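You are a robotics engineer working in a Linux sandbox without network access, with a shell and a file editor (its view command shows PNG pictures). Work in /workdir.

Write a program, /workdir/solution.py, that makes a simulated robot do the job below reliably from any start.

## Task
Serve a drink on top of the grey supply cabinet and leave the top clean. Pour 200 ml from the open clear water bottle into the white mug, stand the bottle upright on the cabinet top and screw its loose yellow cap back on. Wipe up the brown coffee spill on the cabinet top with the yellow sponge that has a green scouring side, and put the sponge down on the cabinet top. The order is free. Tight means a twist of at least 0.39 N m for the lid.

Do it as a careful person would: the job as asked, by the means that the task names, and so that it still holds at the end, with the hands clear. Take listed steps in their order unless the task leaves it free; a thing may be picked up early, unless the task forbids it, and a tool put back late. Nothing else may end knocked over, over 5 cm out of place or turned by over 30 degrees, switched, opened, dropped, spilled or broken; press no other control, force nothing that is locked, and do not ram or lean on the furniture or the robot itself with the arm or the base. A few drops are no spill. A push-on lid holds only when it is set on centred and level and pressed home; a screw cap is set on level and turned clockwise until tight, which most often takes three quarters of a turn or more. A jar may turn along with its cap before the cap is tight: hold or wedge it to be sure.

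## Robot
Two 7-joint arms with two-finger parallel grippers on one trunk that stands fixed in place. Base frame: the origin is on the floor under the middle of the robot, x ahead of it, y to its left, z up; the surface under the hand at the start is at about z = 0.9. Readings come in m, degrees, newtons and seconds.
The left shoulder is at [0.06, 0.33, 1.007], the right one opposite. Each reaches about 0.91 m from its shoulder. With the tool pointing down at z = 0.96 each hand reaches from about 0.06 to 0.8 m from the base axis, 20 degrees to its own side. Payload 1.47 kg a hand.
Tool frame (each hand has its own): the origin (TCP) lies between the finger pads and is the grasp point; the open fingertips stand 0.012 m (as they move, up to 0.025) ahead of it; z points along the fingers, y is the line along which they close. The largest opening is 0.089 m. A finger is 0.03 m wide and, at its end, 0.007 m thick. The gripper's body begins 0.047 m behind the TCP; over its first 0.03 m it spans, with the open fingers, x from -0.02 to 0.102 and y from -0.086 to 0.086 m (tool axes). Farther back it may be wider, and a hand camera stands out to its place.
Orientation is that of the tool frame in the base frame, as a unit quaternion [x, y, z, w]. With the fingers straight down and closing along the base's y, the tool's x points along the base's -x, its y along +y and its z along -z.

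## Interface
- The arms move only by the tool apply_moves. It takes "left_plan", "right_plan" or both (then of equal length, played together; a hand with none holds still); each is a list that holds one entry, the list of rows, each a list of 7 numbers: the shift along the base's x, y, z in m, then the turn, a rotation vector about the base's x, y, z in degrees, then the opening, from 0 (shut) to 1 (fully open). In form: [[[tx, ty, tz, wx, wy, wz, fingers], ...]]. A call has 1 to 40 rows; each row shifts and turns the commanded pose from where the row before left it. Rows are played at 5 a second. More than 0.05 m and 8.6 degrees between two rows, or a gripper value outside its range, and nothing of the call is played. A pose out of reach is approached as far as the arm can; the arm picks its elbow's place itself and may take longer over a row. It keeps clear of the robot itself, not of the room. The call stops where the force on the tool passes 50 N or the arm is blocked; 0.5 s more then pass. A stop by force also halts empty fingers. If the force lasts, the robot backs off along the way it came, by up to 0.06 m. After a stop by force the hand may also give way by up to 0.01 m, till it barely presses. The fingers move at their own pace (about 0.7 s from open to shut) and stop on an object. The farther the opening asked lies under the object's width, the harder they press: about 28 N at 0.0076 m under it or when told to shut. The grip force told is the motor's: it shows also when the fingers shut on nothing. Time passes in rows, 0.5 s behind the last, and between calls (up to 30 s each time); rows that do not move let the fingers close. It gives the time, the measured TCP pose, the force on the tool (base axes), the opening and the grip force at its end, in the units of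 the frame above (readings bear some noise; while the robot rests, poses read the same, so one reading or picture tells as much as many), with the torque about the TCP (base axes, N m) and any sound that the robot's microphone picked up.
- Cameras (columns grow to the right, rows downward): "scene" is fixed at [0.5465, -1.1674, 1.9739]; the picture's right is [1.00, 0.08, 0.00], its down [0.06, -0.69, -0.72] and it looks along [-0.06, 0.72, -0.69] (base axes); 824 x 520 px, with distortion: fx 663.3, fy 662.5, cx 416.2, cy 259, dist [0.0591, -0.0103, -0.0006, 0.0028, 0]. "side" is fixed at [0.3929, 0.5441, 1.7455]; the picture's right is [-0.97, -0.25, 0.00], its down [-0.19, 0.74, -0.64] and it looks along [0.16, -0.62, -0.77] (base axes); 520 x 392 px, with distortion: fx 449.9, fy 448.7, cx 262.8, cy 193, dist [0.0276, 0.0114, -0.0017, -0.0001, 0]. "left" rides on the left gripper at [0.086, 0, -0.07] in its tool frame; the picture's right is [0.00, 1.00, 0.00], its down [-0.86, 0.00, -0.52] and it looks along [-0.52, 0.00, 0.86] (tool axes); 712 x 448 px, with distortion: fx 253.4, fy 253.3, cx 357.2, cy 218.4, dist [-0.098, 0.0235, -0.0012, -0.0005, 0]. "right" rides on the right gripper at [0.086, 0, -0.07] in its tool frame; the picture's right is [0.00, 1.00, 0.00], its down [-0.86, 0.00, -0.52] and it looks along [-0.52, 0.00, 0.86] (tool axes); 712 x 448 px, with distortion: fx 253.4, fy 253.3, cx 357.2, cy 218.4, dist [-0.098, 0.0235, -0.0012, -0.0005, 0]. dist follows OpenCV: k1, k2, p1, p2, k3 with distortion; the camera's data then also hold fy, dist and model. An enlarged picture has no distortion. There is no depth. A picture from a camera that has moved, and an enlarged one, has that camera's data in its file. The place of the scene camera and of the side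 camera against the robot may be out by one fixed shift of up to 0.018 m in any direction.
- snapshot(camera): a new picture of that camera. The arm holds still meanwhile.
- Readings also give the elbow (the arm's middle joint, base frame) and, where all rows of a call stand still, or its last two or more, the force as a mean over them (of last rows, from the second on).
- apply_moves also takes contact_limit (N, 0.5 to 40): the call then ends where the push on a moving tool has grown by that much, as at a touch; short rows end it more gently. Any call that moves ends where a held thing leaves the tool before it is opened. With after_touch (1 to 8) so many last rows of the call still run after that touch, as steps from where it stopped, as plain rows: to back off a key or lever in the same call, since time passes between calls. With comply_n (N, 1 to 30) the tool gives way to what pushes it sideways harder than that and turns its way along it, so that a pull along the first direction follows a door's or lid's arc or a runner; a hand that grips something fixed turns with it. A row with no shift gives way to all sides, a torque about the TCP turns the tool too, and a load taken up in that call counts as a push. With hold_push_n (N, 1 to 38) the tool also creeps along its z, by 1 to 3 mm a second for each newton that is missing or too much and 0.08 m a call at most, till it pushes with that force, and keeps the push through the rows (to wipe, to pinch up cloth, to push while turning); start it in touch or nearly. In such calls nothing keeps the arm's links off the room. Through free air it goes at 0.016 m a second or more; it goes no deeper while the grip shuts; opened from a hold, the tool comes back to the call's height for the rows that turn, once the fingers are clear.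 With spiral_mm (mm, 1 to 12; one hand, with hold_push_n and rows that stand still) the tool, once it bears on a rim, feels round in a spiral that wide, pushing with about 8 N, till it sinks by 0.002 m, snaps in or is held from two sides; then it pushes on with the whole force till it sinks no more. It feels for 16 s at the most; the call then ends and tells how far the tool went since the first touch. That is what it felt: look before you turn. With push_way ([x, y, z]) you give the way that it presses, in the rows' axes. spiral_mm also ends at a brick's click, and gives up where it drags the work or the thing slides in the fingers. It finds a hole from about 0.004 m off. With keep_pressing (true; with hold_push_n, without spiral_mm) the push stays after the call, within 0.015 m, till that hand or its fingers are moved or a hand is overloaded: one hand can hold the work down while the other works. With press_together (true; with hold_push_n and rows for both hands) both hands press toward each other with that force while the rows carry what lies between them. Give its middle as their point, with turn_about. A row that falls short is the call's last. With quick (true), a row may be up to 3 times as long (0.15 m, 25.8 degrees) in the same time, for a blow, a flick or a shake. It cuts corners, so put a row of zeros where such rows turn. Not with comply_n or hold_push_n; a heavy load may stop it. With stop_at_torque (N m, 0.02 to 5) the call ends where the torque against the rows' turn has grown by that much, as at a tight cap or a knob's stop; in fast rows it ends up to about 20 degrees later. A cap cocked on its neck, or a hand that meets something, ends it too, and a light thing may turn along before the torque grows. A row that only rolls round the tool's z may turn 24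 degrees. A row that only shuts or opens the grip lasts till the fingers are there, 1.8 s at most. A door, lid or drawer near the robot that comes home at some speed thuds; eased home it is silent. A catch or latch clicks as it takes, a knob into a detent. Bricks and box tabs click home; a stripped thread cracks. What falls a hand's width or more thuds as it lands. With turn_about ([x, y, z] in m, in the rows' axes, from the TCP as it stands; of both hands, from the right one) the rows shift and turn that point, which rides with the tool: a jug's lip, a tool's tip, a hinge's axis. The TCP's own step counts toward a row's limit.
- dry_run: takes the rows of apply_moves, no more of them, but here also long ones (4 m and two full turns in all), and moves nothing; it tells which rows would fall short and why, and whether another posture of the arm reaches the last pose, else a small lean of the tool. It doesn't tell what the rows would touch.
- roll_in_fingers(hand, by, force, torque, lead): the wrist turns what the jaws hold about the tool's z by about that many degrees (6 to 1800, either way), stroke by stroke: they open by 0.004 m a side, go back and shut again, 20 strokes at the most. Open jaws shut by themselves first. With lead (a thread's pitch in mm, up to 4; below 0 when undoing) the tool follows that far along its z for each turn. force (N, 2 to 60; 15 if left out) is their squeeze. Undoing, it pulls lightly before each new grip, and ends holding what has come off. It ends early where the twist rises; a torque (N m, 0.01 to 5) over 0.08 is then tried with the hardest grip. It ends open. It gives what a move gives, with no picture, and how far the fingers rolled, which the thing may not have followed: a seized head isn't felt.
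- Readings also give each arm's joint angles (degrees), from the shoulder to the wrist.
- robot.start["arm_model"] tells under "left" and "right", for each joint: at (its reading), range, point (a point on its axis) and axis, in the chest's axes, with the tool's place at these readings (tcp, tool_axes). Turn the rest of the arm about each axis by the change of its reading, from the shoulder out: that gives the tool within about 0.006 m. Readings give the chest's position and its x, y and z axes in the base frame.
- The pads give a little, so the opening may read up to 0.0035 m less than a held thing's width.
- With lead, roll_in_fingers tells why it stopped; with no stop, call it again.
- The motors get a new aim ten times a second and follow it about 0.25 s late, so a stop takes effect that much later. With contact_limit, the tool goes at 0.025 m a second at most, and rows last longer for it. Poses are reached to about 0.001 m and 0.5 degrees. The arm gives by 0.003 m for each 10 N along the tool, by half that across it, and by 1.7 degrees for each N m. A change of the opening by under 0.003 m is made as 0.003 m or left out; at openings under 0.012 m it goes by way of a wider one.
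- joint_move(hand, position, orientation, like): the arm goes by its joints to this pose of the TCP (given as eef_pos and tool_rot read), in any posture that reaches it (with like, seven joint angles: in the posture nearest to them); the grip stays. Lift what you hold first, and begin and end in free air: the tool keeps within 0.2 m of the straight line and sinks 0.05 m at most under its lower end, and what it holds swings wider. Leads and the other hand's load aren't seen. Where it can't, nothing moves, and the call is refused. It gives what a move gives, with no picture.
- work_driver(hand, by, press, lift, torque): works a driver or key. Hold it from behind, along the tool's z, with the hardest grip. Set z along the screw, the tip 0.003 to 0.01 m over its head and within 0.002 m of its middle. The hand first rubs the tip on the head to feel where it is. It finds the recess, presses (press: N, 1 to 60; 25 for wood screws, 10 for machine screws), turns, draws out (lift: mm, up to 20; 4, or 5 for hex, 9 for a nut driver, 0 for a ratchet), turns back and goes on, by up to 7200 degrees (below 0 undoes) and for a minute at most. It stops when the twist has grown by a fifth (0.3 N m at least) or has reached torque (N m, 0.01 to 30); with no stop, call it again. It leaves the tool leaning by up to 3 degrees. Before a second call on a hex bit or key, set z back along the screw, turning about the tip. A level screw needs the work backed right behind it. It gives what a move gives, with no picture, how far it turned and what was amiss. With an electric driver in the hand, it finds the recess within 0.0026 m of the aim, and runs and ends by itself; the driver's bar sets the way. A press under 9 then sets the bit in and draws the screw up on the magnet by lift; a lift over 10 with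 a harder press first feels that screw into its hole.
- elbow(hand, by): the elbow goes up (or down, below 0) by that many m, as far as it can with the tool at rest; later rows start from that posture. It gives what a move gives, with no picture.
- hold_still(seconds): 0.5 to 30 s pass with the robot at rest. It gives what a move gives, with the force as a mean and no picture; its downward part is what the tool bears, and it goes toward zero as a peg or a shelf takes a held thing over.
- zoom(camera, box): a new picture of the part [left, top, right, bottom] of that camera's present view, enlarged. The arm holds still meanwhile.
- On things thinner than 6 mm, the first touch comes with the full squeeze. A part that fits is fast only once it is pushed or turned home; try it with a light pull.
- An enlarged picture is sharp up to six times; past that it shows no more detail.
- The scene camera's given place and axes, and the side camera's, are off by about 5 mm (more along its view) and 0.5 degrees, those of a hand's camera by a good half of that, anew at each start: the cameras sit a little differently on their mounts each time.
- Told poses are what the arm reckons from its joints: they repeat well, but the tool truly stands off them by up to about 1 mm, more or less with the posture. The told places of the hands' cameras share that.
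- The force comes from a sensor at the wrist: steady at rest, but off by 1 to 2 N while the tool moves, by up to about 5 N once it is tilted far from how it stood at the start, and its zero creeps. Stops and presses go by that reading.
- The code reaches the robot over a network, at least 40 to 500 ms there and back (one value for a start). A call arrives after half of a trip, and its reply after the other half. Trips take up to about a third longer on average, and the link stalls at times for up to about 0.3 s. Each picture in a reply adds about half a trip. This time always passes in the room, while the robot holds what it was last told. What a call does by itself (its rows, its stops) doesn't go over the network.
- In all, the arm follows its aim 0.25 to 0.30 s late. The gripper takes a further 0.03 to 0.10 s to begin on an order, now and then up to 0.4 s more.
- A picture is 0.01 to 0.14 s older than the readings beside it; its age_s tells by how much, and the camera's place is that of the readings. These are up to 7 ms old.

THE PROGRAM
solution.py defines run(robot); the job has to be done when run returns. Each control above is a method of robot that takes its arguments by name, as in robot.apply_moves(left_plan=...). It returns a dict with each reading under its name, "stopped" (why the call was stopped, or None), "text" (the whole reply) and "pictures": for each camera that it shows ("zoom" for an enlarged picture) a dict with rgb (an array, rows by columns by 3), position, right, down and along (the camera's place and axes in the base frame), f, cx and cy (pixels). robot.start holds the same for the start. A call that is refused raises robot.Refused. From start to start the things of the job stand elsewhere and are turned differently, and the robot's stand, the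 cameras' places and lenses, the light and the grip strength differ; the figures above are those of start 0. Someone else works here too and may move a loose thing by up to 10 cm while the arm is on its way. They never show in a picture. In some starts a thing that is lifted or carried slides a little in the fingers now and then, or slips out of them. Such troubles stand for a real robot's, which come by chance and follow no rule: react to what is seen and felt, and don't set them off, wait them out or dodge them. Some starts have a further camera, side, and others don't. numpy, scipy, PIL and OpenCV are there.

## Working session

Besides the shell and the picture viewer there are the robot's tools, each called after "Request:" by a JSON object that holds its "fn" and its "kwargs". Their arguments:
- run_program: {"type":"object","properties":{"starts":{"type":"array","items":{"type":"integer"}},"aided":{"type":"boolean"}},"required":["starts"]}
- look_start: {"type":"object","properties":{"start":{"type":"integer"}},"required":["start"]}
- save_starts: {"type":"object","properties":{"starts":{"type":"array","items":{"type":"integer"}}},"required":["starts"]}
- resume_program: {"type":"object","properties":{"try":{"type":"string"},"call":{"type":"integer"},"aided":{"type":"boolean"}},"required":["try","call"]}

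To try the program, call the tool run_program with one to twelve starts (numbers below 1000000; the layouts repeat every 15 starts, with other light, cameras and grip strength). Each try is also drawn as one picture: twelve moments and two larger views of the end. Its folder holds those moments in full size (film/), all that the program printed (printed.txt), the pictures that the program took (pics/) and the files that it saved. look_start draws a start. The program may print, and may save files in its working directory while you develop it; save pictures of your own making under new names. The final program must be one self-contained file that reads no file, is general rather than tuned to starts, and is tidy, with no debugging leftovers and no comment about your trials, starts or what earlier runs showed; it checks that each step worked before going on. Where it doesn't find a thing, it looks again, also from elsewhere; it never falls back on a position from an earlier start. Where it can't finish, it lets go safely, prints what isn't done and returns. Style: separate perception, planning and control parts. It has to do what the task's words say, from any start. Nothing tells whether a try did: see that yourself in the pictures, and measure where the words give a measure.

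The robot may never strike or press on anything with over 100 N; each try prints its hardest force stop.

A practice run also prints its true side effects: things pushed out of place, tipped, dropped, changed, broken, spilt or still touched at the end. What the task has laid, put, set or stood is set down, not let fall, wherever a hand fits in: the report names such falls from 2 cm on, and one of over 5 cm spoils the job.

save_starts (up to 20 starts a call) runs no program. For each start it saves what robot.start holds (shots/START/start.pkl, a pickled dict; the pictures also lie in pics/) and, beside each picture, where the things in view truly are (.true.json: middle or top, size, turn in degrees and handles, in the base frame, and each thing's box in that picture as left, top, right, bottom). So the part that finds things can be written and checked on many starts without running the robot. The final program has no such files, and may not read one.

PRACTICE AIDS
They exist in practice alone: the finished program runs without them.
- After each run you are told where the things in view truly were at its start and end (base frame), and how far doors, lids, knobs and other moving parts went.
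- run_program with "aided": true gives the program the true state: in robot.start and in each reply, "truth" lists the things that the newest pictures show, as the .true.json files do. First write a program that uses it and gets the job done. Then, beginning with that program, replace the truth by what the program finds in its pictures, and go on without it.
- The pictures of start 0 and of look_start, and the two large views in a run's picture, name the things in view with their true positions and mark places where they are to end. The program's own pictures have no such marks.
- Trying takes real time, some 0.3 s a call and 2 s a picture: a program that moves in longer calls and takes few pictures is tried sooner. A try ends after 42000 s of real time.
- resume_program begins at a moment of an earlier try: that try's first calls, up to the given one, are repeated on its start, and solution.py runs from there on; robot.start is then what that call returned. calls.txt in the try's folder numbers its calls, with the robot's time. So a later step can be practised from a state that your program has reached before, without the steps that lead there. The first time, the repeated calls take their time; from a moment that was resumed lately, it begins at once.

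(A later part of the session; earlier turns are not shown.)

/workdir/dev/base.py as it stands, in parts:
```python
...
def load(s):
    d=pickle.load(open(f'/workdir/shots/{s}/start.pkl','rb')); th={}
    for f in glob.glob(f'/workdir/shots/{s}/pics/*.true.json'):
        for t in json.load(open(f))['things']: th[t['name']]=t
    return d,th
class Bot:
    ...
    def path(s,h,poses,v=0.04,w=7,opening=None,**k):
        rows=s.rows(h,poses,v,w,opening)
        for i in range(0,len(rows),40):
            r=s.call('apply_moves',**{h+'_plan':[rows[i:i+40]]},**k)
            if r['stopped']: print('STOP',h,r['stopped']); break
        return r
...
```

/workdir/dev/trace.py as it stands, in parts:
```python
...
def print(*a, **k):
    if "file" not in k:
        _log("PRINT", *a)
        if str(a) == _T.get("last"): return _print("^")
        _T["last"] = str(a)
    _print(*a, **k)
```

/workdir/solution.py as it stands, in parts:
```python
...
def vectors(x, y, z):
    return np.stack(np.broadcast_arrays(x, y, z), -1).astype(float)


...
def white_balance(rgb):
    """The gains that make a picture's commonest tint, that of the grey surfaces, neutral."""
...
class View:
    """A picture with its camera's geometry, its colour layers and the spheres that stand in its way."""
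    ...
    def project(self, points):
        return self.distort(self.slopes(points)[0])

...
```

```bash
cd /workdir; sed -n 1,520p solution.py
```

```text
"""Serve a drink: wipe up the coffee, pour 200 ml into the mug, stand the bottle down and screw its cap on.

The parts are models (robot and things), perception, planning, control and the job itself.
Lengths are in metres, angles in degrees and volumes in millilitres. A pose is a 4 x 4 matrix in the base
frame; most functions take whole arrays of poses.
"""
import contextlib
import functools
import itertools
import re
from dataclasses import dataclass, field, replace

import cv2
import numpy as np
from scipy import ndimage, optimize
from scipy.spatial import cKDTree
from scipy.spatial.transform import Rotation

# ======================================================================================================
# Models
# ======================================================================================================

X, Y, Z = np.eye(3)
HANDS = ("left", "right")
OTHER = {"left": "right", "right": "left"}

TOP = 0.9
CABINET_SIZE = np.array([0.44, 0.74])
WALL_GAP = 0.012
SERVING, SERVING_SLACK = 200.0, 10.0
SWELL = 7.5  # under the stream, the water stands higher on the mug's wall by this much
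CAP_TORQUE = 0.39

POSTURE = (60, -35, -20, 85, -16, 124, -148)  # either arm's joints with the elbow up and out
OPEN = 0.0887
CAMERA_PLACE = np.array([0.086, 0.0, -0.07])
CAMERA_TILT = 31.1

MUG_HEIGHT, MUG_OUTER, MUG_INNER = 0.095, 0.041, 0.037
MUG_PROFILE = ([0.007, MUG_HEIGHT], [0.034, MUG_INNER])
MUG_HANDLE = np.array([[0.050, 0, 0.079], [0.058, 0, 0.079], [0.066, 0, 0.074], [0.071, 0, 0.063]])
BOTTLE_HEIGHT, BOTTLE_MOUTH, BOTTLE_GRAMS = 0.213, 0.0125, 20.0
BOTTLE_PROFILE = ([0.0, 0.133, 0.187, 0.213], [0.032, 0.032, 0.0135, 0.0135])
BOTTLE_SQUEEZE, SQUEEZE_PER_METRE = 17.5, 2200.0  # a much harder squeeze leaves a dent in the thin wall
BOTTLE_SQUASH = 0.92  # its width in the fingers, as a share of its own
CAP_HEIGHT, CAP_RADIUS, CAP_SEAT, CAP_PITCH_MM = 0.013, 0.016, 0.204, 2.7
CAP_PLAY = 0.0012  # how far off centre the cap still goes over the neck
CAP_GAP_SET, CAP_GAP_HOME = 0.006, 0.003  # the most bare neck under a cap that is set on, and under one screwed home
SPONGE_SIZE = np.array([0.09, 0.06, 0.032])

# The yellow cylinders by which bottle and cap are measured: radius, lower and upper height.
BANDS = {"bottle": (0.0154, 0.197, 0.202), "cap": (0.0164, 0.0, CAP_HEIGHT)}

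# Each thing as upright rounded boxes: middle along its own x, half length, half width, rounding, foot, top.
SOLIDS = {
    "mug": [(0, 0, 0, MUG_OUTER, 0, MUG_HEIGHT), (0.055, 0.015, 0, 0.007, 0.015, 0.086)],
    "bottle": [(0, 0, 0, 0.032, 0, 0.15), (0, 0, 0, 0.026, 0.15, 0.175), (0, 0, 0, 0.018, 0.175, 0.217)],
    "cap": [(0, 0, 0, CAP_RADIUS, 0, CAP_HEIGHT)],
    "sponge": [(0, 0.041, 0.026, 0.004, 0, 0.032)],
    "sprayer": [(0, 0.028, 0.003, 0.028, 0, 0.17), (0, 0, 0, 0.03, 0.17, 0.2), (0.007, 0.038, 0, 0.017, 0.195, 0.275)],
}

# The things that are carried, as spheres (x, y, z, radius) in their own frame.
SPHERES = {
    "bottle": np.array(
        [(0, 0, z, 0.033) for z in np.linspace(0.033, 0.133, 7)]
        + [(0.022 * np.cos(a), 0.022 * np.sin(a), 0.01, 0.01) for a in np.radians(np.arange(0, 360, 45))]
        + [(0, 0, 0.148, 0.027), (0, 0, 0.162, 0.022), (0, 0, 0.176, 0.018)]
        + [(0, 0, 0.194, 0.0165), (0, 0, 0.203, 0.014)]),
    "cap": np.array([(0.01 * np.cos(a), 0.01 * np.sin(a), 0.0065, 0.0065) for a in np.radians(np.arange(0, 360, 60))]),
    "sponge": np.array([*itertools.product(np.linspace(-0.036, 0.036, 5), (-0.021, 0, 0.021), (0.01, 0.022), [0.01])]),
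}


class Trouble(Exception):
    """A step did not work as it should."""


def vectors(x, y, z):
    return np.stack(np.broadcast_arrays(x, y, z), -1).astype(float)


def heading(azimuth, elevation=0.0):
    azimuth, elevation = np.radians(azimuth), np.radians(elevation)
    return vectors(np.cos(azimuth) * np.cos(elevation), np.sin(azimuth) * np.cos(elevation), np.sin(elevation))


def bearing(vector):
    return np.degrees(np.arctan2(vector[..., 1], vector[..., 0]))


def length(vector):
    return np.sqrt(np.sum(np.square(vector), -1))


def combinations(*values):
    """Every combination of the values, as one flat array for each of them."""
    return [grid.ravel() for grid in np.meshgrid(*values, indexing="ij")]


def shift(vector):
    vector = np.asarray(vector, float)
    pose = np.tile(np.eye(4), vector.shape[:-1] + (1, 1))
    pose[..., :3, 3] = vector
    return pose


def turn(axis, angle):
    vector = np.radians(angle)[..., None] * np.asarray(axis, float)
    pose = shift(np.zeros(vector.shape))
    pose[..., :3, :3] = Rotation.from_rotvec(vector.reshape(-1, 3)).as_matrix().reshape(vector.shape + (3,))
    return pose


def origin(pose):
    return pose[..., :3, 3]


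def inverse(pose):
    return np.linalg.inv(pose)


def raised(pose, height):
    return shift(vectors(0, 0, height)) @ pose


def transform(pose, points):
    return points @ np.swapaxes(pose[..., :3, :3], -1, -2) + pose[..., None, :3, 3]


def rotation_between(start, goal):
    """The rotation vector, in degrees about the base's axes, that takes one pose's axes to the other's."""
    change = goal[..., :3, :3] @ np.swapaxes(start[..., :3, :3], -1, -2)
    return Rotation.from_matrix(change.reshape(-1, 3, 3)).as_rotvec(degrees=True).reshape(change.shape[:-1])


def between(start, goal, shares):
    """Poses at these shares of the straight way from start to goal."""
    shares = np.asarray(shares, float)[:, None]
    poses = turn(rotation_between(start, goal)[..., None, :] * shares, 1.0) @ start[..., None, :, :]
    poses[..., :3, 3] = origin(start)[..., None, :] + (origin(goal) - origin(start))[..., None, :] * shares
    return poses


def chain(poses, steps):
    """The way through a list of poses, with so many steps for each leg."""
    poses = np.broadcast_arrays(*poses)
    shares = np.arange(1, steps + 1) / steps
    legs = [between(start, goal, shares) for start, goal in zip(poses, poses[1:])]
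    return np.concatenate([poses[0][..., None, :, :]] + legs, -3)


def standing(x, y, yaw=0.0):
    """The pose of a thing that stands on the cabinet top; a thing's origin is the middle of its foot."""
    return shift(vectors(x, y, TOP)) @ turn(Z, yaw)


def slid(grip, pivot, slide, sag=0.0):
    """A grip after the thing has slid along its own axis, pivoted on the pads and sagged toward one of them."""
    return turn(Z, sag) @ turn(Y, pivot) @ grip @ shift(vectors(0, 0, slide))


def hand_pose(position, azimuth, pitch=90.0):
    """At pitch 0 the fingers point to the azimuth, camera on top; at 90 they point down, camera to the azimuth."""
    level = np.array([[0, 0, 1, 0], [0, -1, 0, 0], [1, 0, 0, 0], [0, 0, 0, 1]], float)
    return shift(position) @ turn(Z, azimuth) @ turn(Y, pitch) @ level


def circle(radius, count=48):
    return radius * heading(np.arange(count) * 360 / count)


def placed(pose, spheres):
    centres = transform(pose, spheres[:, :3])
    return np.concatenate([centres, np.broadcast_to(spheres[:, 3:], centres.shape[:-1] + (1,))], -1)


def fingertips(width):
    """How far the fingertips stand ahead of the TCP; they swing forward as the jaws close."""
    return np.sqrt(0.0547 ** 2 - (0.035 - (OPEN - width) / 2) ** 2) - 0.03


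def hand_spheres(width):
    """The gripper with its camera and the wrist's last link, as spheres in the tool frame."""
    half, tip = width / 2, fingertips(width)
    root, link = complex(0.035, -0.091), complex(half - 0.009, tip + 0.03)
    pivot, knuckle = root + link, root + link * complex(0.051, 0.018) / complex(0.0355, 0.042)
    heel = complex(half + 0.0115, tip - 0.047)
    linkage = np.r_[np.linspace(heel, pivot, 3), np.linspace(pivot, knuckle, 3)[1:], np.linspace(knuckle, root, 4)[1:3]]
    side = [(x, half + 0.007, tip - 0.0075 - back, 0.0075) for x in (-0.008, 0.008) for back in np.linspace(0, 0.04, 5)]
    side += [(0, point.real, point.imag, 0.008) for point in linkage]
    side += [(0, point.real, point.imag, 0.012) for point in (heel - 0.3 * link, heel - 0.6 * link)]
    side += [(x, y, -0.065, 0.018) for x in (-0.007, 0.007) for y in (0.011, 0.033)]
    side += [(0, 0.023, -0.092, 0.029), (0, 0.016, -0.12, 0.033), (0, 0.01, -0.148, 0.038)]
    middle = [(-0.043, 0, -0.096, 0.018), (-0.043, 0, -0.114, 0.018), (0, 0, -0.178, 0.056)]
    middle += [(0, 0, z, 0.043) for z in (-0.22, -0.25, -0.28)]
    middle += [(0.05, 0, -0.118, 0.011), (0.07, 0, -0.104, 0.011), (0.092, 0, -0.085, 0.019)]
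    return np.array(side + [(x, -y, z, r) for x, y, z, r in side] + middle)


class Arm:
    """The kinematics of one arm. Joint angles are in radians here."""

    def __init__(self, model, chest):
        self.zero = np.radians(model["at"])
        self.low, self.high = np.radians(np.array(model["range"]) + [7, -7]).T.copy()
        self.bent = self.low.copy()
        self.bent[[3, 5]] = np.radians([28, 14])  # the elbow and the wrist, once bent, are kept from going straight
        self.points, axes = np.array(model["point"]) + chest, np.array(model["axis"])
        self.axes = axes / length(axes)[:, None]
        self.crosses = np.array([np.cross(np.eye(3), axis) for axis in self.axes])
        self.tool = shift(np.array(model["tcp"]) + chest)
        self.tool[:3, :3] = Rotation.from_matrix(np.array(model["tool_axes"]).T).as_matrix()
        self.shoulder = self.points[0]

    def forward(self, angles):
        """The tool poses, and a point on each joint's axis with that axis."""
        change = (angles - self.zero)[..., None, None]
        turns = np.eye(3) + np.sin(change) * self.crosses + (1 - np.cos(change)) * (self.crosses @ self.crosses)
        pose, points, axes = shift(np.zeros((len(angles), 3))), [], []
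        for joint in range(7):
            points.append(pose[:, :3, :3] @ self.points[joint] + origin(pose))
            axes.append(pose[:, :3, :3] @ self.axes[joint])
            pose[:, :3, :3] = pose[:, :3, :3] @ turns[:, joint]
            pose[:, :3, 3] = points[-1] - pose[:, :3, :3] @ self.points[joint]
        return pose @ self.tool, np.stack(points, 1), np.stack(axes, 1)

    def solve(self, goals, angles, rounds=8):
        """Joint angles near the given ones for these tool poses, and whether they get there."""
        low, high = np.where(angles < self.bent, np.minimum(self.low, angles), self.bent), np.maximum(self.high, angles)
        angles, todo = np.array(angles), np.arange(len(goals))
        for _ in range(rounds):
            pose, points, axes = self.forward(angles[todo])
            error = np.c_[origin(goals[todo]) - origin(pose), 0.3 * np.radians(rotation_between(pose, goals[todo]))]
            short = length(error) > 0.001
            todo = todo[short]
            if not len(todo):
                break
            rates = np.concatenate([np.cross(axes, origin(pose)[:, None] - points), 0.3 * axes], 2)[short]
            step = rates @ np.linalg.solve(np.swapaxes(rates, 1, 2) @ rates + 1e-4 * np.eye(6), error[short, :, None])
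            step = step[..., 0] * np.minimum(1, 0.4 / (np.abs(step).max(1) + 1e-9))
            angles[todo] = np.clip(angles[todo] + step, low[todo], high[todo])
        return angles, ~np.isin(np.arange(len(goals)), todo)

    def follow(self, ways, angles):
        """Joint angles along each way of tool poses, and whether the arm keeps to it."""
        angles = np.array(np.broadcast_to(angles, (len(ways), 7)))
        postures, alive = np.zeros(ways.shape[:2] + (7,)), np.ones(len(ways), bool)
        for step in range(ways.shape[1]):
            if alive.any():
                angles[alive], alive[alive.copy()] = self.solve(ways[alive, step], angles[alive])
            postures[:, step] = angles
        return postures, alive

    def reach(self, start, angles, goals):
        """The postures in which the arm, coming from this pose and posture, is likely to arrive at the goals."""
        angles = np.tile(angles, (len(goals), 1))
        for poses in np.swapaxes(between(start, goals, np.linspace(0.1, 1, 10)), 0, 1):
            angles, there = self.solve(poses, angles, 4)
        wound = ~there & (np.abs(angles[:, 6]) > 0.95 * self.high[6])
        angles[wound, 6] *= -0.7
        return self.solve(goals, angles, 15)[0]

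    def spheres(self, angles):
        """Wrist, cranked forearm and upper arm as spheres in the base frame, and one that keeps the elbow high."""
        _, points, axes = self.forward(angles)
        elbow, wrist = points[:, 3], points[:, 5]
        inward = axes[:, 4] * np.sign(np.sum(axes[:, 4] * (elbow - wrist), 1))[:, None]
        bulge, waist = wrist + 0.075 * axes[:, 5], wrist + 0.17 * inward
        centres = [wrist - 0.015 * axes[:, 5], wrist + 0.03 * axes[:, 5], bulge]
        centres += list(np.linspace(bulge, waist, 4)[1:]) + list(np.linspace(waist, elbow, 4)[1:])
        centres += list(np.linspace(elbow, points[:, 1], 4)[1:3])
        centres += [wrist + inward * np.sum(inward * (elbow - wrist), 1, keepdims=True), elbow - 0.1 * Z]
        radii = np.r_[[0.048] * 8, [0.06] * 5]
        return np.concatenate([np.stack(centres, 1), np.tile(radii[:, None], (len(angles), 1, 1))], 2)


class Water:
    """The water in bottle and mug. It runs over the bottle's lip as over a weir: with the square of its head."""

    TILTS, HEADS = np.arange(0.0, 112.0), np.arange(0.0, 0.0201, 0.0005)
    WEIR = 1.8e5

    def __init__(self):
        x, z = combinations(np.arange(-0.0315, 0.032, 0.0005), np.arange(0.002, BOTTLE_HEIGHT, 0.0005))
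        inner = np.interp(z, *BOTTLE_PROFILE) - 0.001
        cells = 2 * np.sqrt(np.maximum(inner ** 2 - x ** 2, 0)) * 0.0005 ** 2 * 1e6
        over_lip = ((z - BOTTLE_HEIGHT) * np.cos(a) - (x - BOTTLE_MOUTH) * np.sin(a) for a in np.radians(self.TILTS))
        layers = [np.histogram(heights, np.r_[-1, self.HEADS], weights=cells)[0] for heights in over_lip]
        self.volumes = np.cumsum(layers, 1)
        self.kept = self.served = 0.0

    def flow(self, tilt):
        """The millilitres a second that leave the bottle at this tilt."""
        volumes = [np.interp(tilt, self.TILTS, column) for column in self.volumes.T]
        return self.WEIR * np.interp(self.kept, volumes, self.HEADS) ** 2

    def tilt_for(self, flow, later=0.0):
        """The tilt that gives this flow once so many more millilitres have left the bottle."""
        volumes = np.array([np.interp(np.sqrt(flow / self.WEIR), self.HEADS, row) for row in self.volumes])
        return float(np.interp(later - self.kept, -volumes, self.TILTS))

    def run(self, tilts, seconds):
        for tilt in tilts:
            poured = self.flow(tilt) * seconds / len(tilts)
            self.kept, self.served = self.kept - poured, self.served + poured

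    def correct(self, level):
        """Takes in a reading of the mug: water that came faster than reckoned tells of a fuller bottle."""
        self.kept += 0.3 * (level - self.served)
        self.served = level


@dataclass
class Scene:
    """What is known of the cabinet top: its corners, the poses of the things on it and its covered patches."""
    low: np.ndarray
    high: np.ndarray
    things: dict = field(default_factory=dict)
    glimpses: dict = field(default_factory=dict)  # where things have shown instead since the last survey
    cloth: np.ndarray = field(default_factory=lambda: np.zeros((0, 3)))
    spill: np.ndarray = field(default_factory=lambda: np.zeros((0, 3)))

    def distance(self, points, skip=()):
        """How far these points are from the things on the top."""
        least = np.full(points.shape[:-1], np.inf)
        for name, pose in (*self.things.items(), *self.glimpses.items()):
            if name in skip:
                continue
            x, y, z = np.moveaxis((points - origin(pose)) @ pose[:3, :3], -1, 0)
            for middle, half_x, half_y, rounding, foot, top in SOLIDS[name]:
                level = np.hypot(np.maximum(abs(x - middle) - half_x, 0), np.maximum(abs(y) - half_y, 0)) - rounding
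                upright = np.maximum(foot - z, z - top)
                outside = np.hypot(np.maximum(level, 0), np.maximum(upright, 0))
                least = np.minimum(least, outside + np.minimum(np.maximum(level, upright), 0))
        return least

    def room_distance(self, points):
        """How far these points are from the wall behind the cabinet and from what stands to its right."""
        x, y = points[..., 0], points[..., 1]
        beside = np.hypot(np.maximum(self.low[0] - x, 0), np.maximum(y - self.low[1] + 0.02, 0))
        return np.minimum(self.high[0] + WALL_GAP - x, beside)

    def hides(self, eye, points, skip=()):
        sights = points[..., None, :] + (eye - points)[..., None, :] * np.linspace(0, 0.8, 25)[:, None]
        return self.distance(sights, skip).min(-1) < 0.006


@dataclass
class Hand:
    """An arm as it stands, and what it carries; the grip is the pose of that thing in the tool frame."""
    arm: Arm
    pose: np.ndarray = None
    angles: np.ndarray = None
    width: float = OPEN
    squeeze: float = 0.0
    load: str = None
    grip: np.ndarray = None

    def tool_spheres(self):
        spheres = hand_spheres(self.width)
        return np.r_[spheres, placed(self.grip, SPHERES[self.load])] if self.load else spheres

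    def spheres(self):
        return np.r_[placed(self.pose, self.tool_spheres()), self.arm.spheres(self.angles[None])[0]]


# ======================================================================================================
# Perception
# ======================================================================================================

def ramp(values, zero, one):
    return np.clip((values - zero) / (one - zero), 0, 1)


def mean_seen(values, axis=0):
    """The mean of the values that are not NaN, and NaN where there is none."""
    values = np.asarray(values)
    count = np.isfinite(values).sum(axis)
    return np.where(count > 0, np.nansum(values, axis) / np.maximum(count, 1), np.nan)


def climb(score, start, steps):
    """The values near the start at which the score is highest. Each row of steps is a way in which to search."""
    simplex = np.r_[np.zeros((1, len(start))), np.eye(len(start))]
    best = optimize.minimize(lambda units: -score(start + units @ steps), simplex[0], method="Nelder-Mead",
                             options={"initial_simplex": simplex, "xatol": 0.05, "fatol": np.inf})
    return start + best.x @ steps


def white_balance(rgb):
    """The gains that make a picture's commonest tint, that of the grey surfaces, neutral."""
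    pixels = cv2.blur(rgb.astype(np.float32), (5, 5))[::4, ::4].reshape(-1, 3)
    pixels = pixels[(pixels.min(1) > 0.5 * np.median(pixels)) & (pixels.max(1) < 245)]
    tints, tint = np.log(pixels / pixels[:, 1:2]), np.zeros(3)
    for window in (0.25, 0.15, 0.08, 0.05):
        near = length(tints - tint) < window
        if near.any():
            tint = np.median(tints[near], 0)
    return np.exp(-tint).astype(np.float32)


class View:
    """A picture with its camera's geometry, its colour layers and the spheres that stand in its way."""

    DEPTH_MAP = (128, 80)

    def __init__(self, picture, gains, blockers):
        self.place = np.array(picture["position"], float)
        self.axes = np.array([picture[name] for name in ("right", "down", "along")], float)
        self.focal = np.array([picture["f"], picture.get("fy", picture["f"])], float)
        self.centre = np.array([picture["cx"], picture["cy"]], float)
        self.lens = np.array(picture.get("dist", np.zeros(5)), float)
        self.size = np.array(picture["rgb"].shape[1::-1])
        self.span = 1.25 * np.maximum(self.centre, self.size - self.centre) / self.focal
        self.free = self.free_depths(blockers)
        self.layers = self.colour_layers(picture["rgb"].astype(np.float32) * gains)

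    @staticmethod
    def colour_layers(rgb):
        light = np.log(rgb.sum(2) + 9)
        red, green, blue = np.moveaxis(cv2.GaussianBlur(rgb, (0, 0), 0.6), 2, 0)
        total = red + green + blue + 9
        warm, amber = (red - green) / total, (green - blue) / total
        hue = warm / np.maximum(amber, 0.02)
        return {
            "light": light, "warm": warm, "tan": warm + amber,
            "yellow": ramp(amber, 0.06, 0.15) * ramp(hue, 0.85, 0.65) * ramp(hue, -0.15, 0.05),
            "brown": ramp(warm + amber, 0.1, 0.2) * ramp(hue, 0.55, 0.75),
            "green": ramp(warm, -0.04, -0.11) * ramp(amber, 0.04, 0.09),
            "teal": ramp(warm, -0.07, -0.15) * ramp(np.abs(amber), 0.07, 0.04),
            "blue": ramp(amber, -0.03, -0.065) * ramp(warm, -0.015, -0.04),
        }

    def free_depths(self, blockers):
        """A coarse map of how far each line of sight runs before it meets a blocker."""
        spans = [np.linspace(-span, span, count) for span, count in zip(self.span, self.DEPTH_MAP)]
        rays = vectors(*np.meshgrid(*spans), 1)
        centres = (blockers[:, :3] - self.place) @ self.axes.T
        ahead = (centres[:, 2] > 0) & (length(centres) > blockers[:, 3] + 0.01)
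        centres, radii = centres[ahead], blockers[ahead, 3] + 0.003
        along = (rays / length(rays)[..., None]) @ centres.T
        hit = (along > 0) & (length(centres) ** 2 - along ** 2 < radii ** 2)
        return np.where(hit, along, np.inf).min(-1, initial=np.inf)

    def slopes(self, points):
        local = (points - self.place) @ self.axes.T
        return np.clip(local[..., :2] / np.maximum(local[..., 2:], 1e-6), -self.span, self.span), length(local)

    def distort(self, slopes):
        k1, k2, p1, p2, k3 = self.lens
        u, v = slopes[..., 0], slopes[..., 1]
        r2 = u * u + v * v
        gain = 1 + r2 * (k1 + r2 * (k2 + r2 * k3)) + 2 * (p1 * v + p2 * u)
        return np.stack([u * gain + p2 * r2, v * gain + p1 * r2], -1) * self.focal + self.centre

    def project(self, points):
        return self.distort(self.slopes(points)[0])

    def rays(self, pixels):
        """The lines of sight of these pixels, in the base's axes."""
        slopes = (pixels - self.centre) / self.focal
        for _ in range(12):
            slopes = slopes + (pixels - self.distort(slopes)) / self.focal
        return vectors(*slopes.T, 1) @ self.axes

    def yellow_blobs(self):
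        """For each whole yellow blob: the lines of sight of its outline, its solidity and the colours around it."""
        mask = ndimage.binary_closing(self.layers["yellow"] > 0.3, iterations=2, border_value=0)
        labels, _ = ndimage.label(mask, np.ones((3, 3)))
        blobs = []
        for index, window in enumerate(ndimage.find_objects(labels), 1):
            extent = max(part.stop - part.start for part in window)
            if extent < 8 or any(part.start <= 2 or part.stop >= size - 2 for part, size in zip(window, mask.shape)):
                continue
            reach = 3 + min(extent // 6, 12)
            window = tuple(slice(max(part.start - reach, 0), part.stop + reach) for part in window)
            blob = ndimage.binary_fill_holes(labels[window] == index)
            around = ndimage.binary_dilation(blob, iterations=reach) & ~ndimage.binary_dilation(blob)
            outline = np.argwhere(blob & ~ndimage.binary_erosion(blob))[:, ::-1] + [window[1].start, window[0].start]
            corners = (outline[:, None] + circle(0.3, 4)[:, :2]).reshape(-1, 2)
            solidity = blob.sum() / cv2.contourArea(cv2.convexHull(np.float32(corners)))
            neighbours = {name: layer[window][around].mean() for name, layer in self.layers.items()}
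            blobs.append((self.rays(corners), solidity, neighbours))
        return blobs

    def shade(self, layer, points, past_edge=0.0):
        """A layer's values where these points of the room fall in the picture, whatever stands before them."""
        cells = np.moveaxis(self.project(points), -1, 0)[::-1]
        return ndimage.map_coordinates(self.layers[layer], cells, order=1, cval=past_edge)

    def sample(self, layer, points):
        """A layer's values at these points of the room, NaN where the picture does not show them."""
        slopes, distance = self.slopes(points)
        pixels = self.distort(slopes)
        cells = np.rint((slopes / self.span + 1) / 2 * (np.array(self.DEPTH_MAP) - 1)).astype(int)
        framed = np.all((pixels >= 0) & (pixels <= self.size - 1), -1)
        seen = framed & (distance < self.free[cells[..., 1], cells[..., 0]])
        values = np.full(seen.shape, np.nan, np.float32)
        values[seen] = ndimage.map_coordinates(self.layers[layer], pixels[seen].T[::-1], order=1)
        return values


class Grid:
    """A level grid onto which pictures are projected, so that things at its height show in their true size."""

    def __init__(self, low, high, step=0.002):
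        self.step = step
        self.x, self.y = np.meshgrid(np.arange(low[0], high[0], step), np.arange(low[1], high[1], step), indexing="ij")

    def contains(self, point):
        return self.x[0, 0] < point[0] < self.x[-1, 0] and self.y[0, 0] < point[1] < self.y[0, -1]

    def points(self, height=0.0):
        return vectors(self.x, self.y, TOP + height)

    def maps(self, views, layer, height):
        points = self.points(height)
        return [view.sample(layer, points) for view in views]
```

```bash
cd /workdir; cat > dev/tops.py <<'E'
# last left/right snapshots of each try, flattened onto the top, contrast and saturation raised
import sys,glob,json,cv2,numpy as np
sys.path.insert(0,'/workdir'); import solution as S
rows=[]
for d in sorted(glob.glob(f'/workdir/runs/{sys.argv[1]}_start*'),key=lambda d:int(d.split('start')[1])):
    pair=[]
    for cam in('left','right'):
        f=sorted(glob.glob(d+f'/pics/*_{cam}.png'))[-1]
        p=json.load(open(f[:-4]+'.json')); p['rgb']=cv2.imread(f)[...,::-1]
        g=S.white_balance(p['rgb']); v=S.View(p,g,np.zeros((0,4)))
        x,y=np.meshgrid(np.linspace(.80,.28,260),np.linspace(.27,-.25,260),indexing='ij')
        px=v.project(S.vectors(x,y,.9)).astype(np.float32)
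        im=cv2.remap(p['rgb'].astype(np.float32)*g,px[...,0],px[...,1],cv2.INTER_CUBIC)
        m=im.mean(2,keepdims=True); im=(m+2.0*(im-m))*120/np.median(m[m>5])
        pair.append(np.clip(im,0,255).astype(np.uint8)[...,::-1])
    i=np.ascontiguousarray(np.hstack(pair)); cv2.putText(i,d.split('start')[1],(5,20),0,.7,(0,255,255),2); rows.append(i)
rows+=[0*rows[0]]*(-len(rows)%3)
cv2.imwrite('/workdir/view/a.png',np.vstack([np.hstack(rows[k:k+3]) for k in range(0,len(rows),3)]))
E
python dev/tops.py 039; grep -n "def read_level\|def measure_level\|def mug_volume\|def water_line\|def .*level" solution.py
```

```text
308:    def correct(self, level):
1373:    def read_level(self, name, least, most):
```

View /workdir/view/a.png

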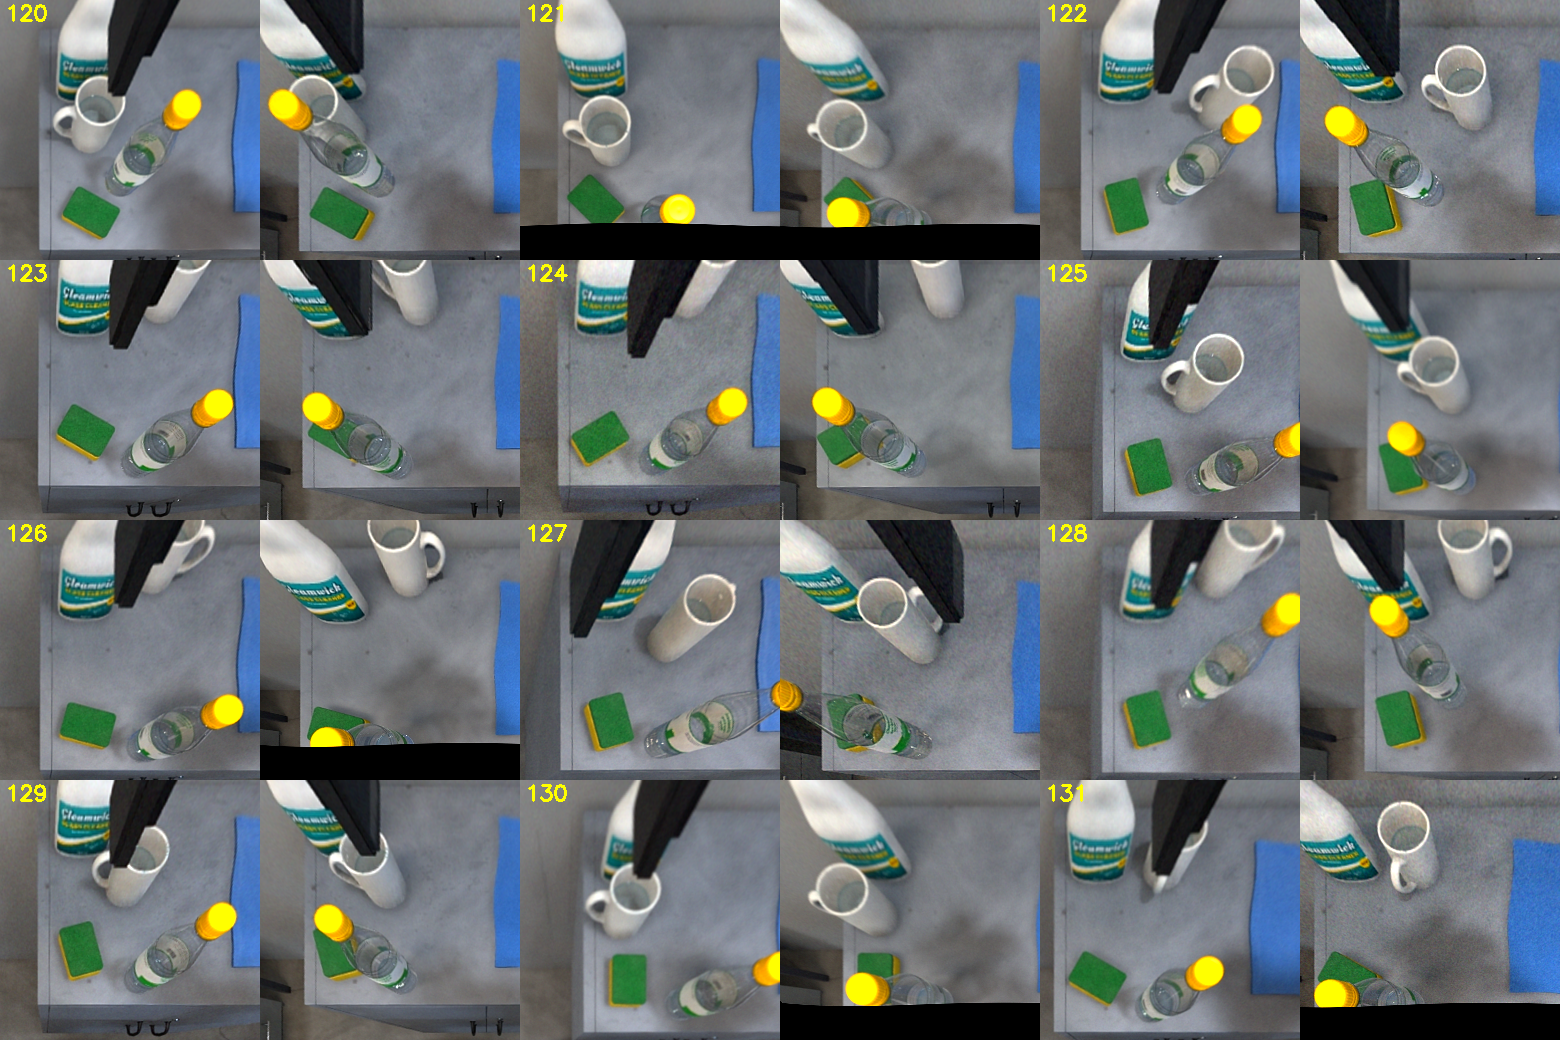

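```bash
cd /workdir; cat > dev/tops2.py <<'E'
import sys,glob,json,cv2,numpy as np
sys.path.insert(0,'/workdir'); import solution as S
def flat(f,box,n=390):
    p=json.load(open(f[:-4]+'.json')); p['rgb']=cv2.imread(f)[...,::-1]
    g=S.white_balance(p['rgb']); v=S.View(p,g,np.zeros((0,4)))
    x,y=np.meshgrid(np.linspace(box[0]+box[2],box[0]-box[2],n),np.linspace(box[1]+box[2],box[1]-box[2],n),indexing='ij')
    px=v.project(S.vectors(x,y,.9)).astype(np.float32)
    im=cv2.remap(p['rgb'].astype(np.float32)*g,px[...,0],px[...,1],cv2.INTER_CUBIC)
    m=im.mean(2,keepdims=True); im=(m+2.0*(im-m))*120/np.median(m[m>5])
    i=np.ascontiguousarray(np.clip(im,0,255).astype(np.uint8)[...,::-1])
    cv2.putText(i,f.split('start')[1].replace('/pics',''),(5,20),0,.6,(0,255,255),2); return i
rows=[]
for s,box in((123,(.47,.02,.13)),(126,(.66,-.06,.11)),(131,(.44,0,.16))):
    r=[]
    for cam in('left','right'):
        fs=sorted(glob.glob(f'/workdir/runs/039_start{s}/pics/*_{cam}.png'))
        r+=[flat(fs[1],box),flat(fs[-1],box)]
    rows.append(np.hstack(r))
cv2.imwrite('/workdir/view/a.png',np.vstack(rows))
E
python dev/tops2.py
```

```text
(no output)
```

View /workdir/view/a.png

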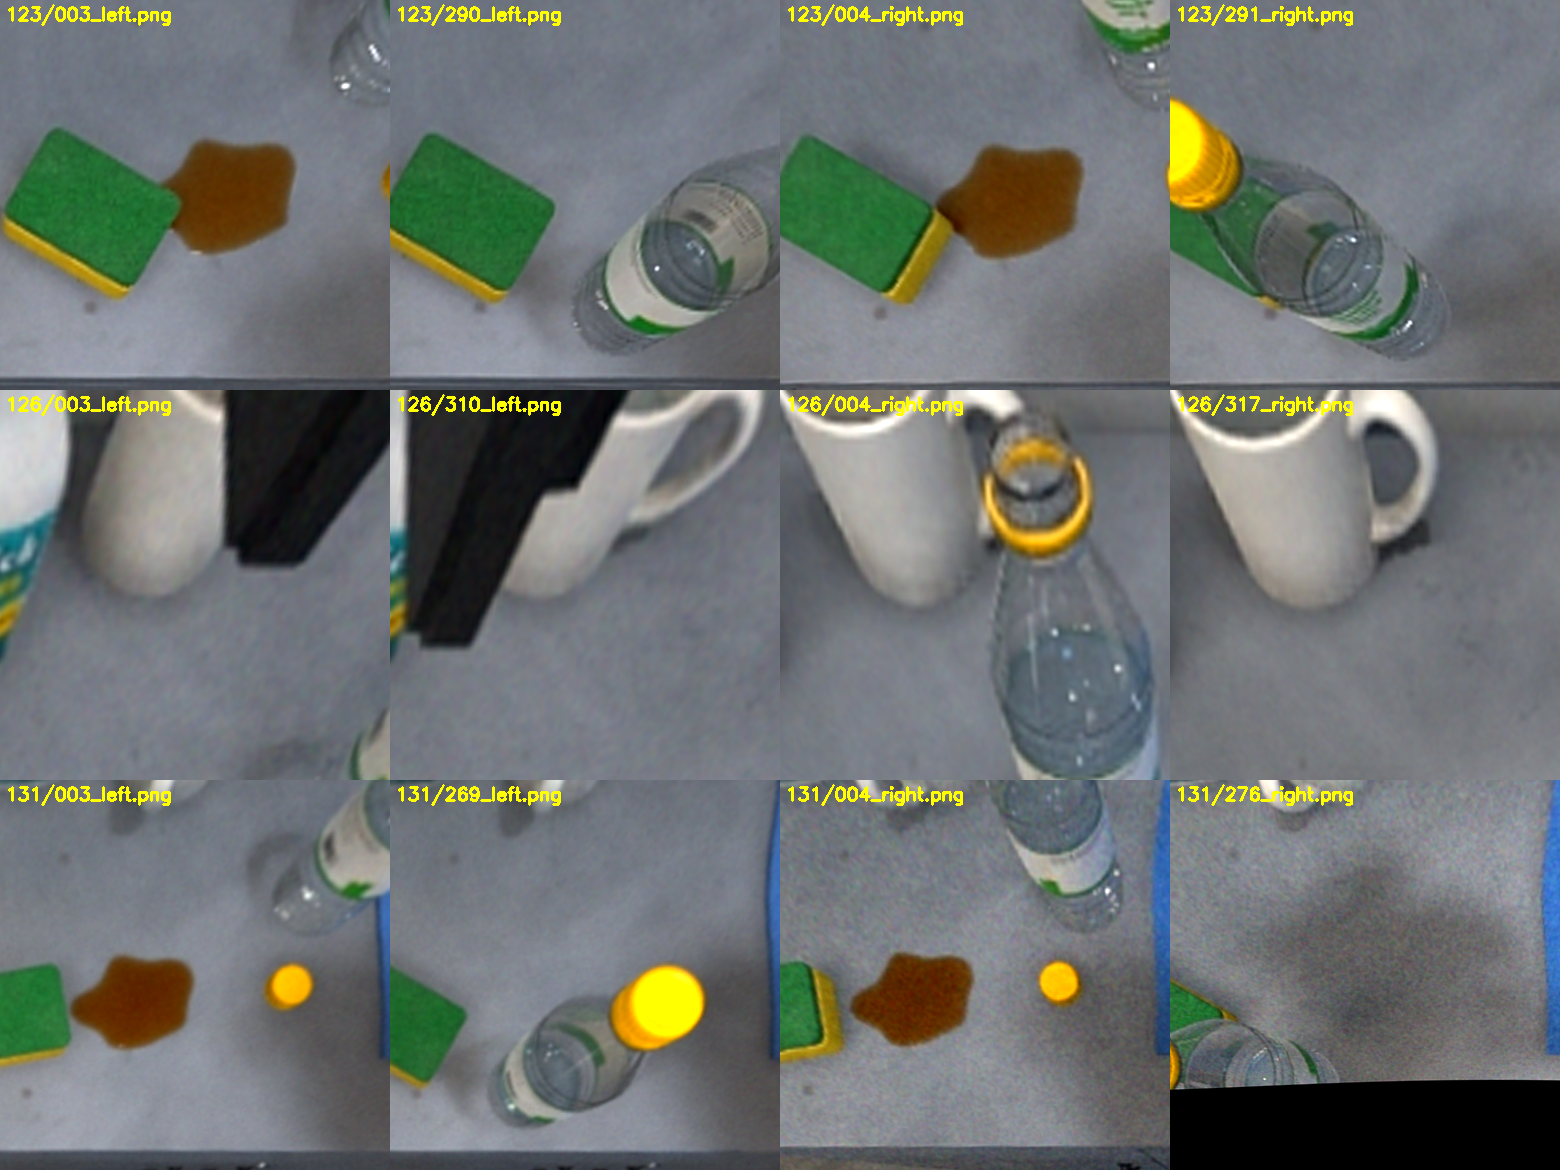

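```bash
cd /workdir; python - <<'E'
import glob,cv2,numpy as np
fs=sorted(glob.glob('runs/039_start126/film/*.png'))
o=[]
for f in (fs[0],fs[2],fs[-1]):
    i=cv2.imread(f); h,w=i.shape[:2]
    cx,cy=int(w*(.1+.65*302/400)),int(h*(.28+.72*80/280))
    o.append(cv2.convertScaleAbs(cv2.resize(i[cy-50:cy+50,cx-50:cx+50],(400,400),interpolation=cv2.INTER_CUBIC),alpha=1.6))
cv2.imwrite('view/a.png',np.hstack(o)); print(fs[0],fs[2],fs[-1])
E
```

```text
runs/039_start126/film/00_0s.png runs/039_start126/film/02_52s.png runs/039_start126/film/11_399s.png
```

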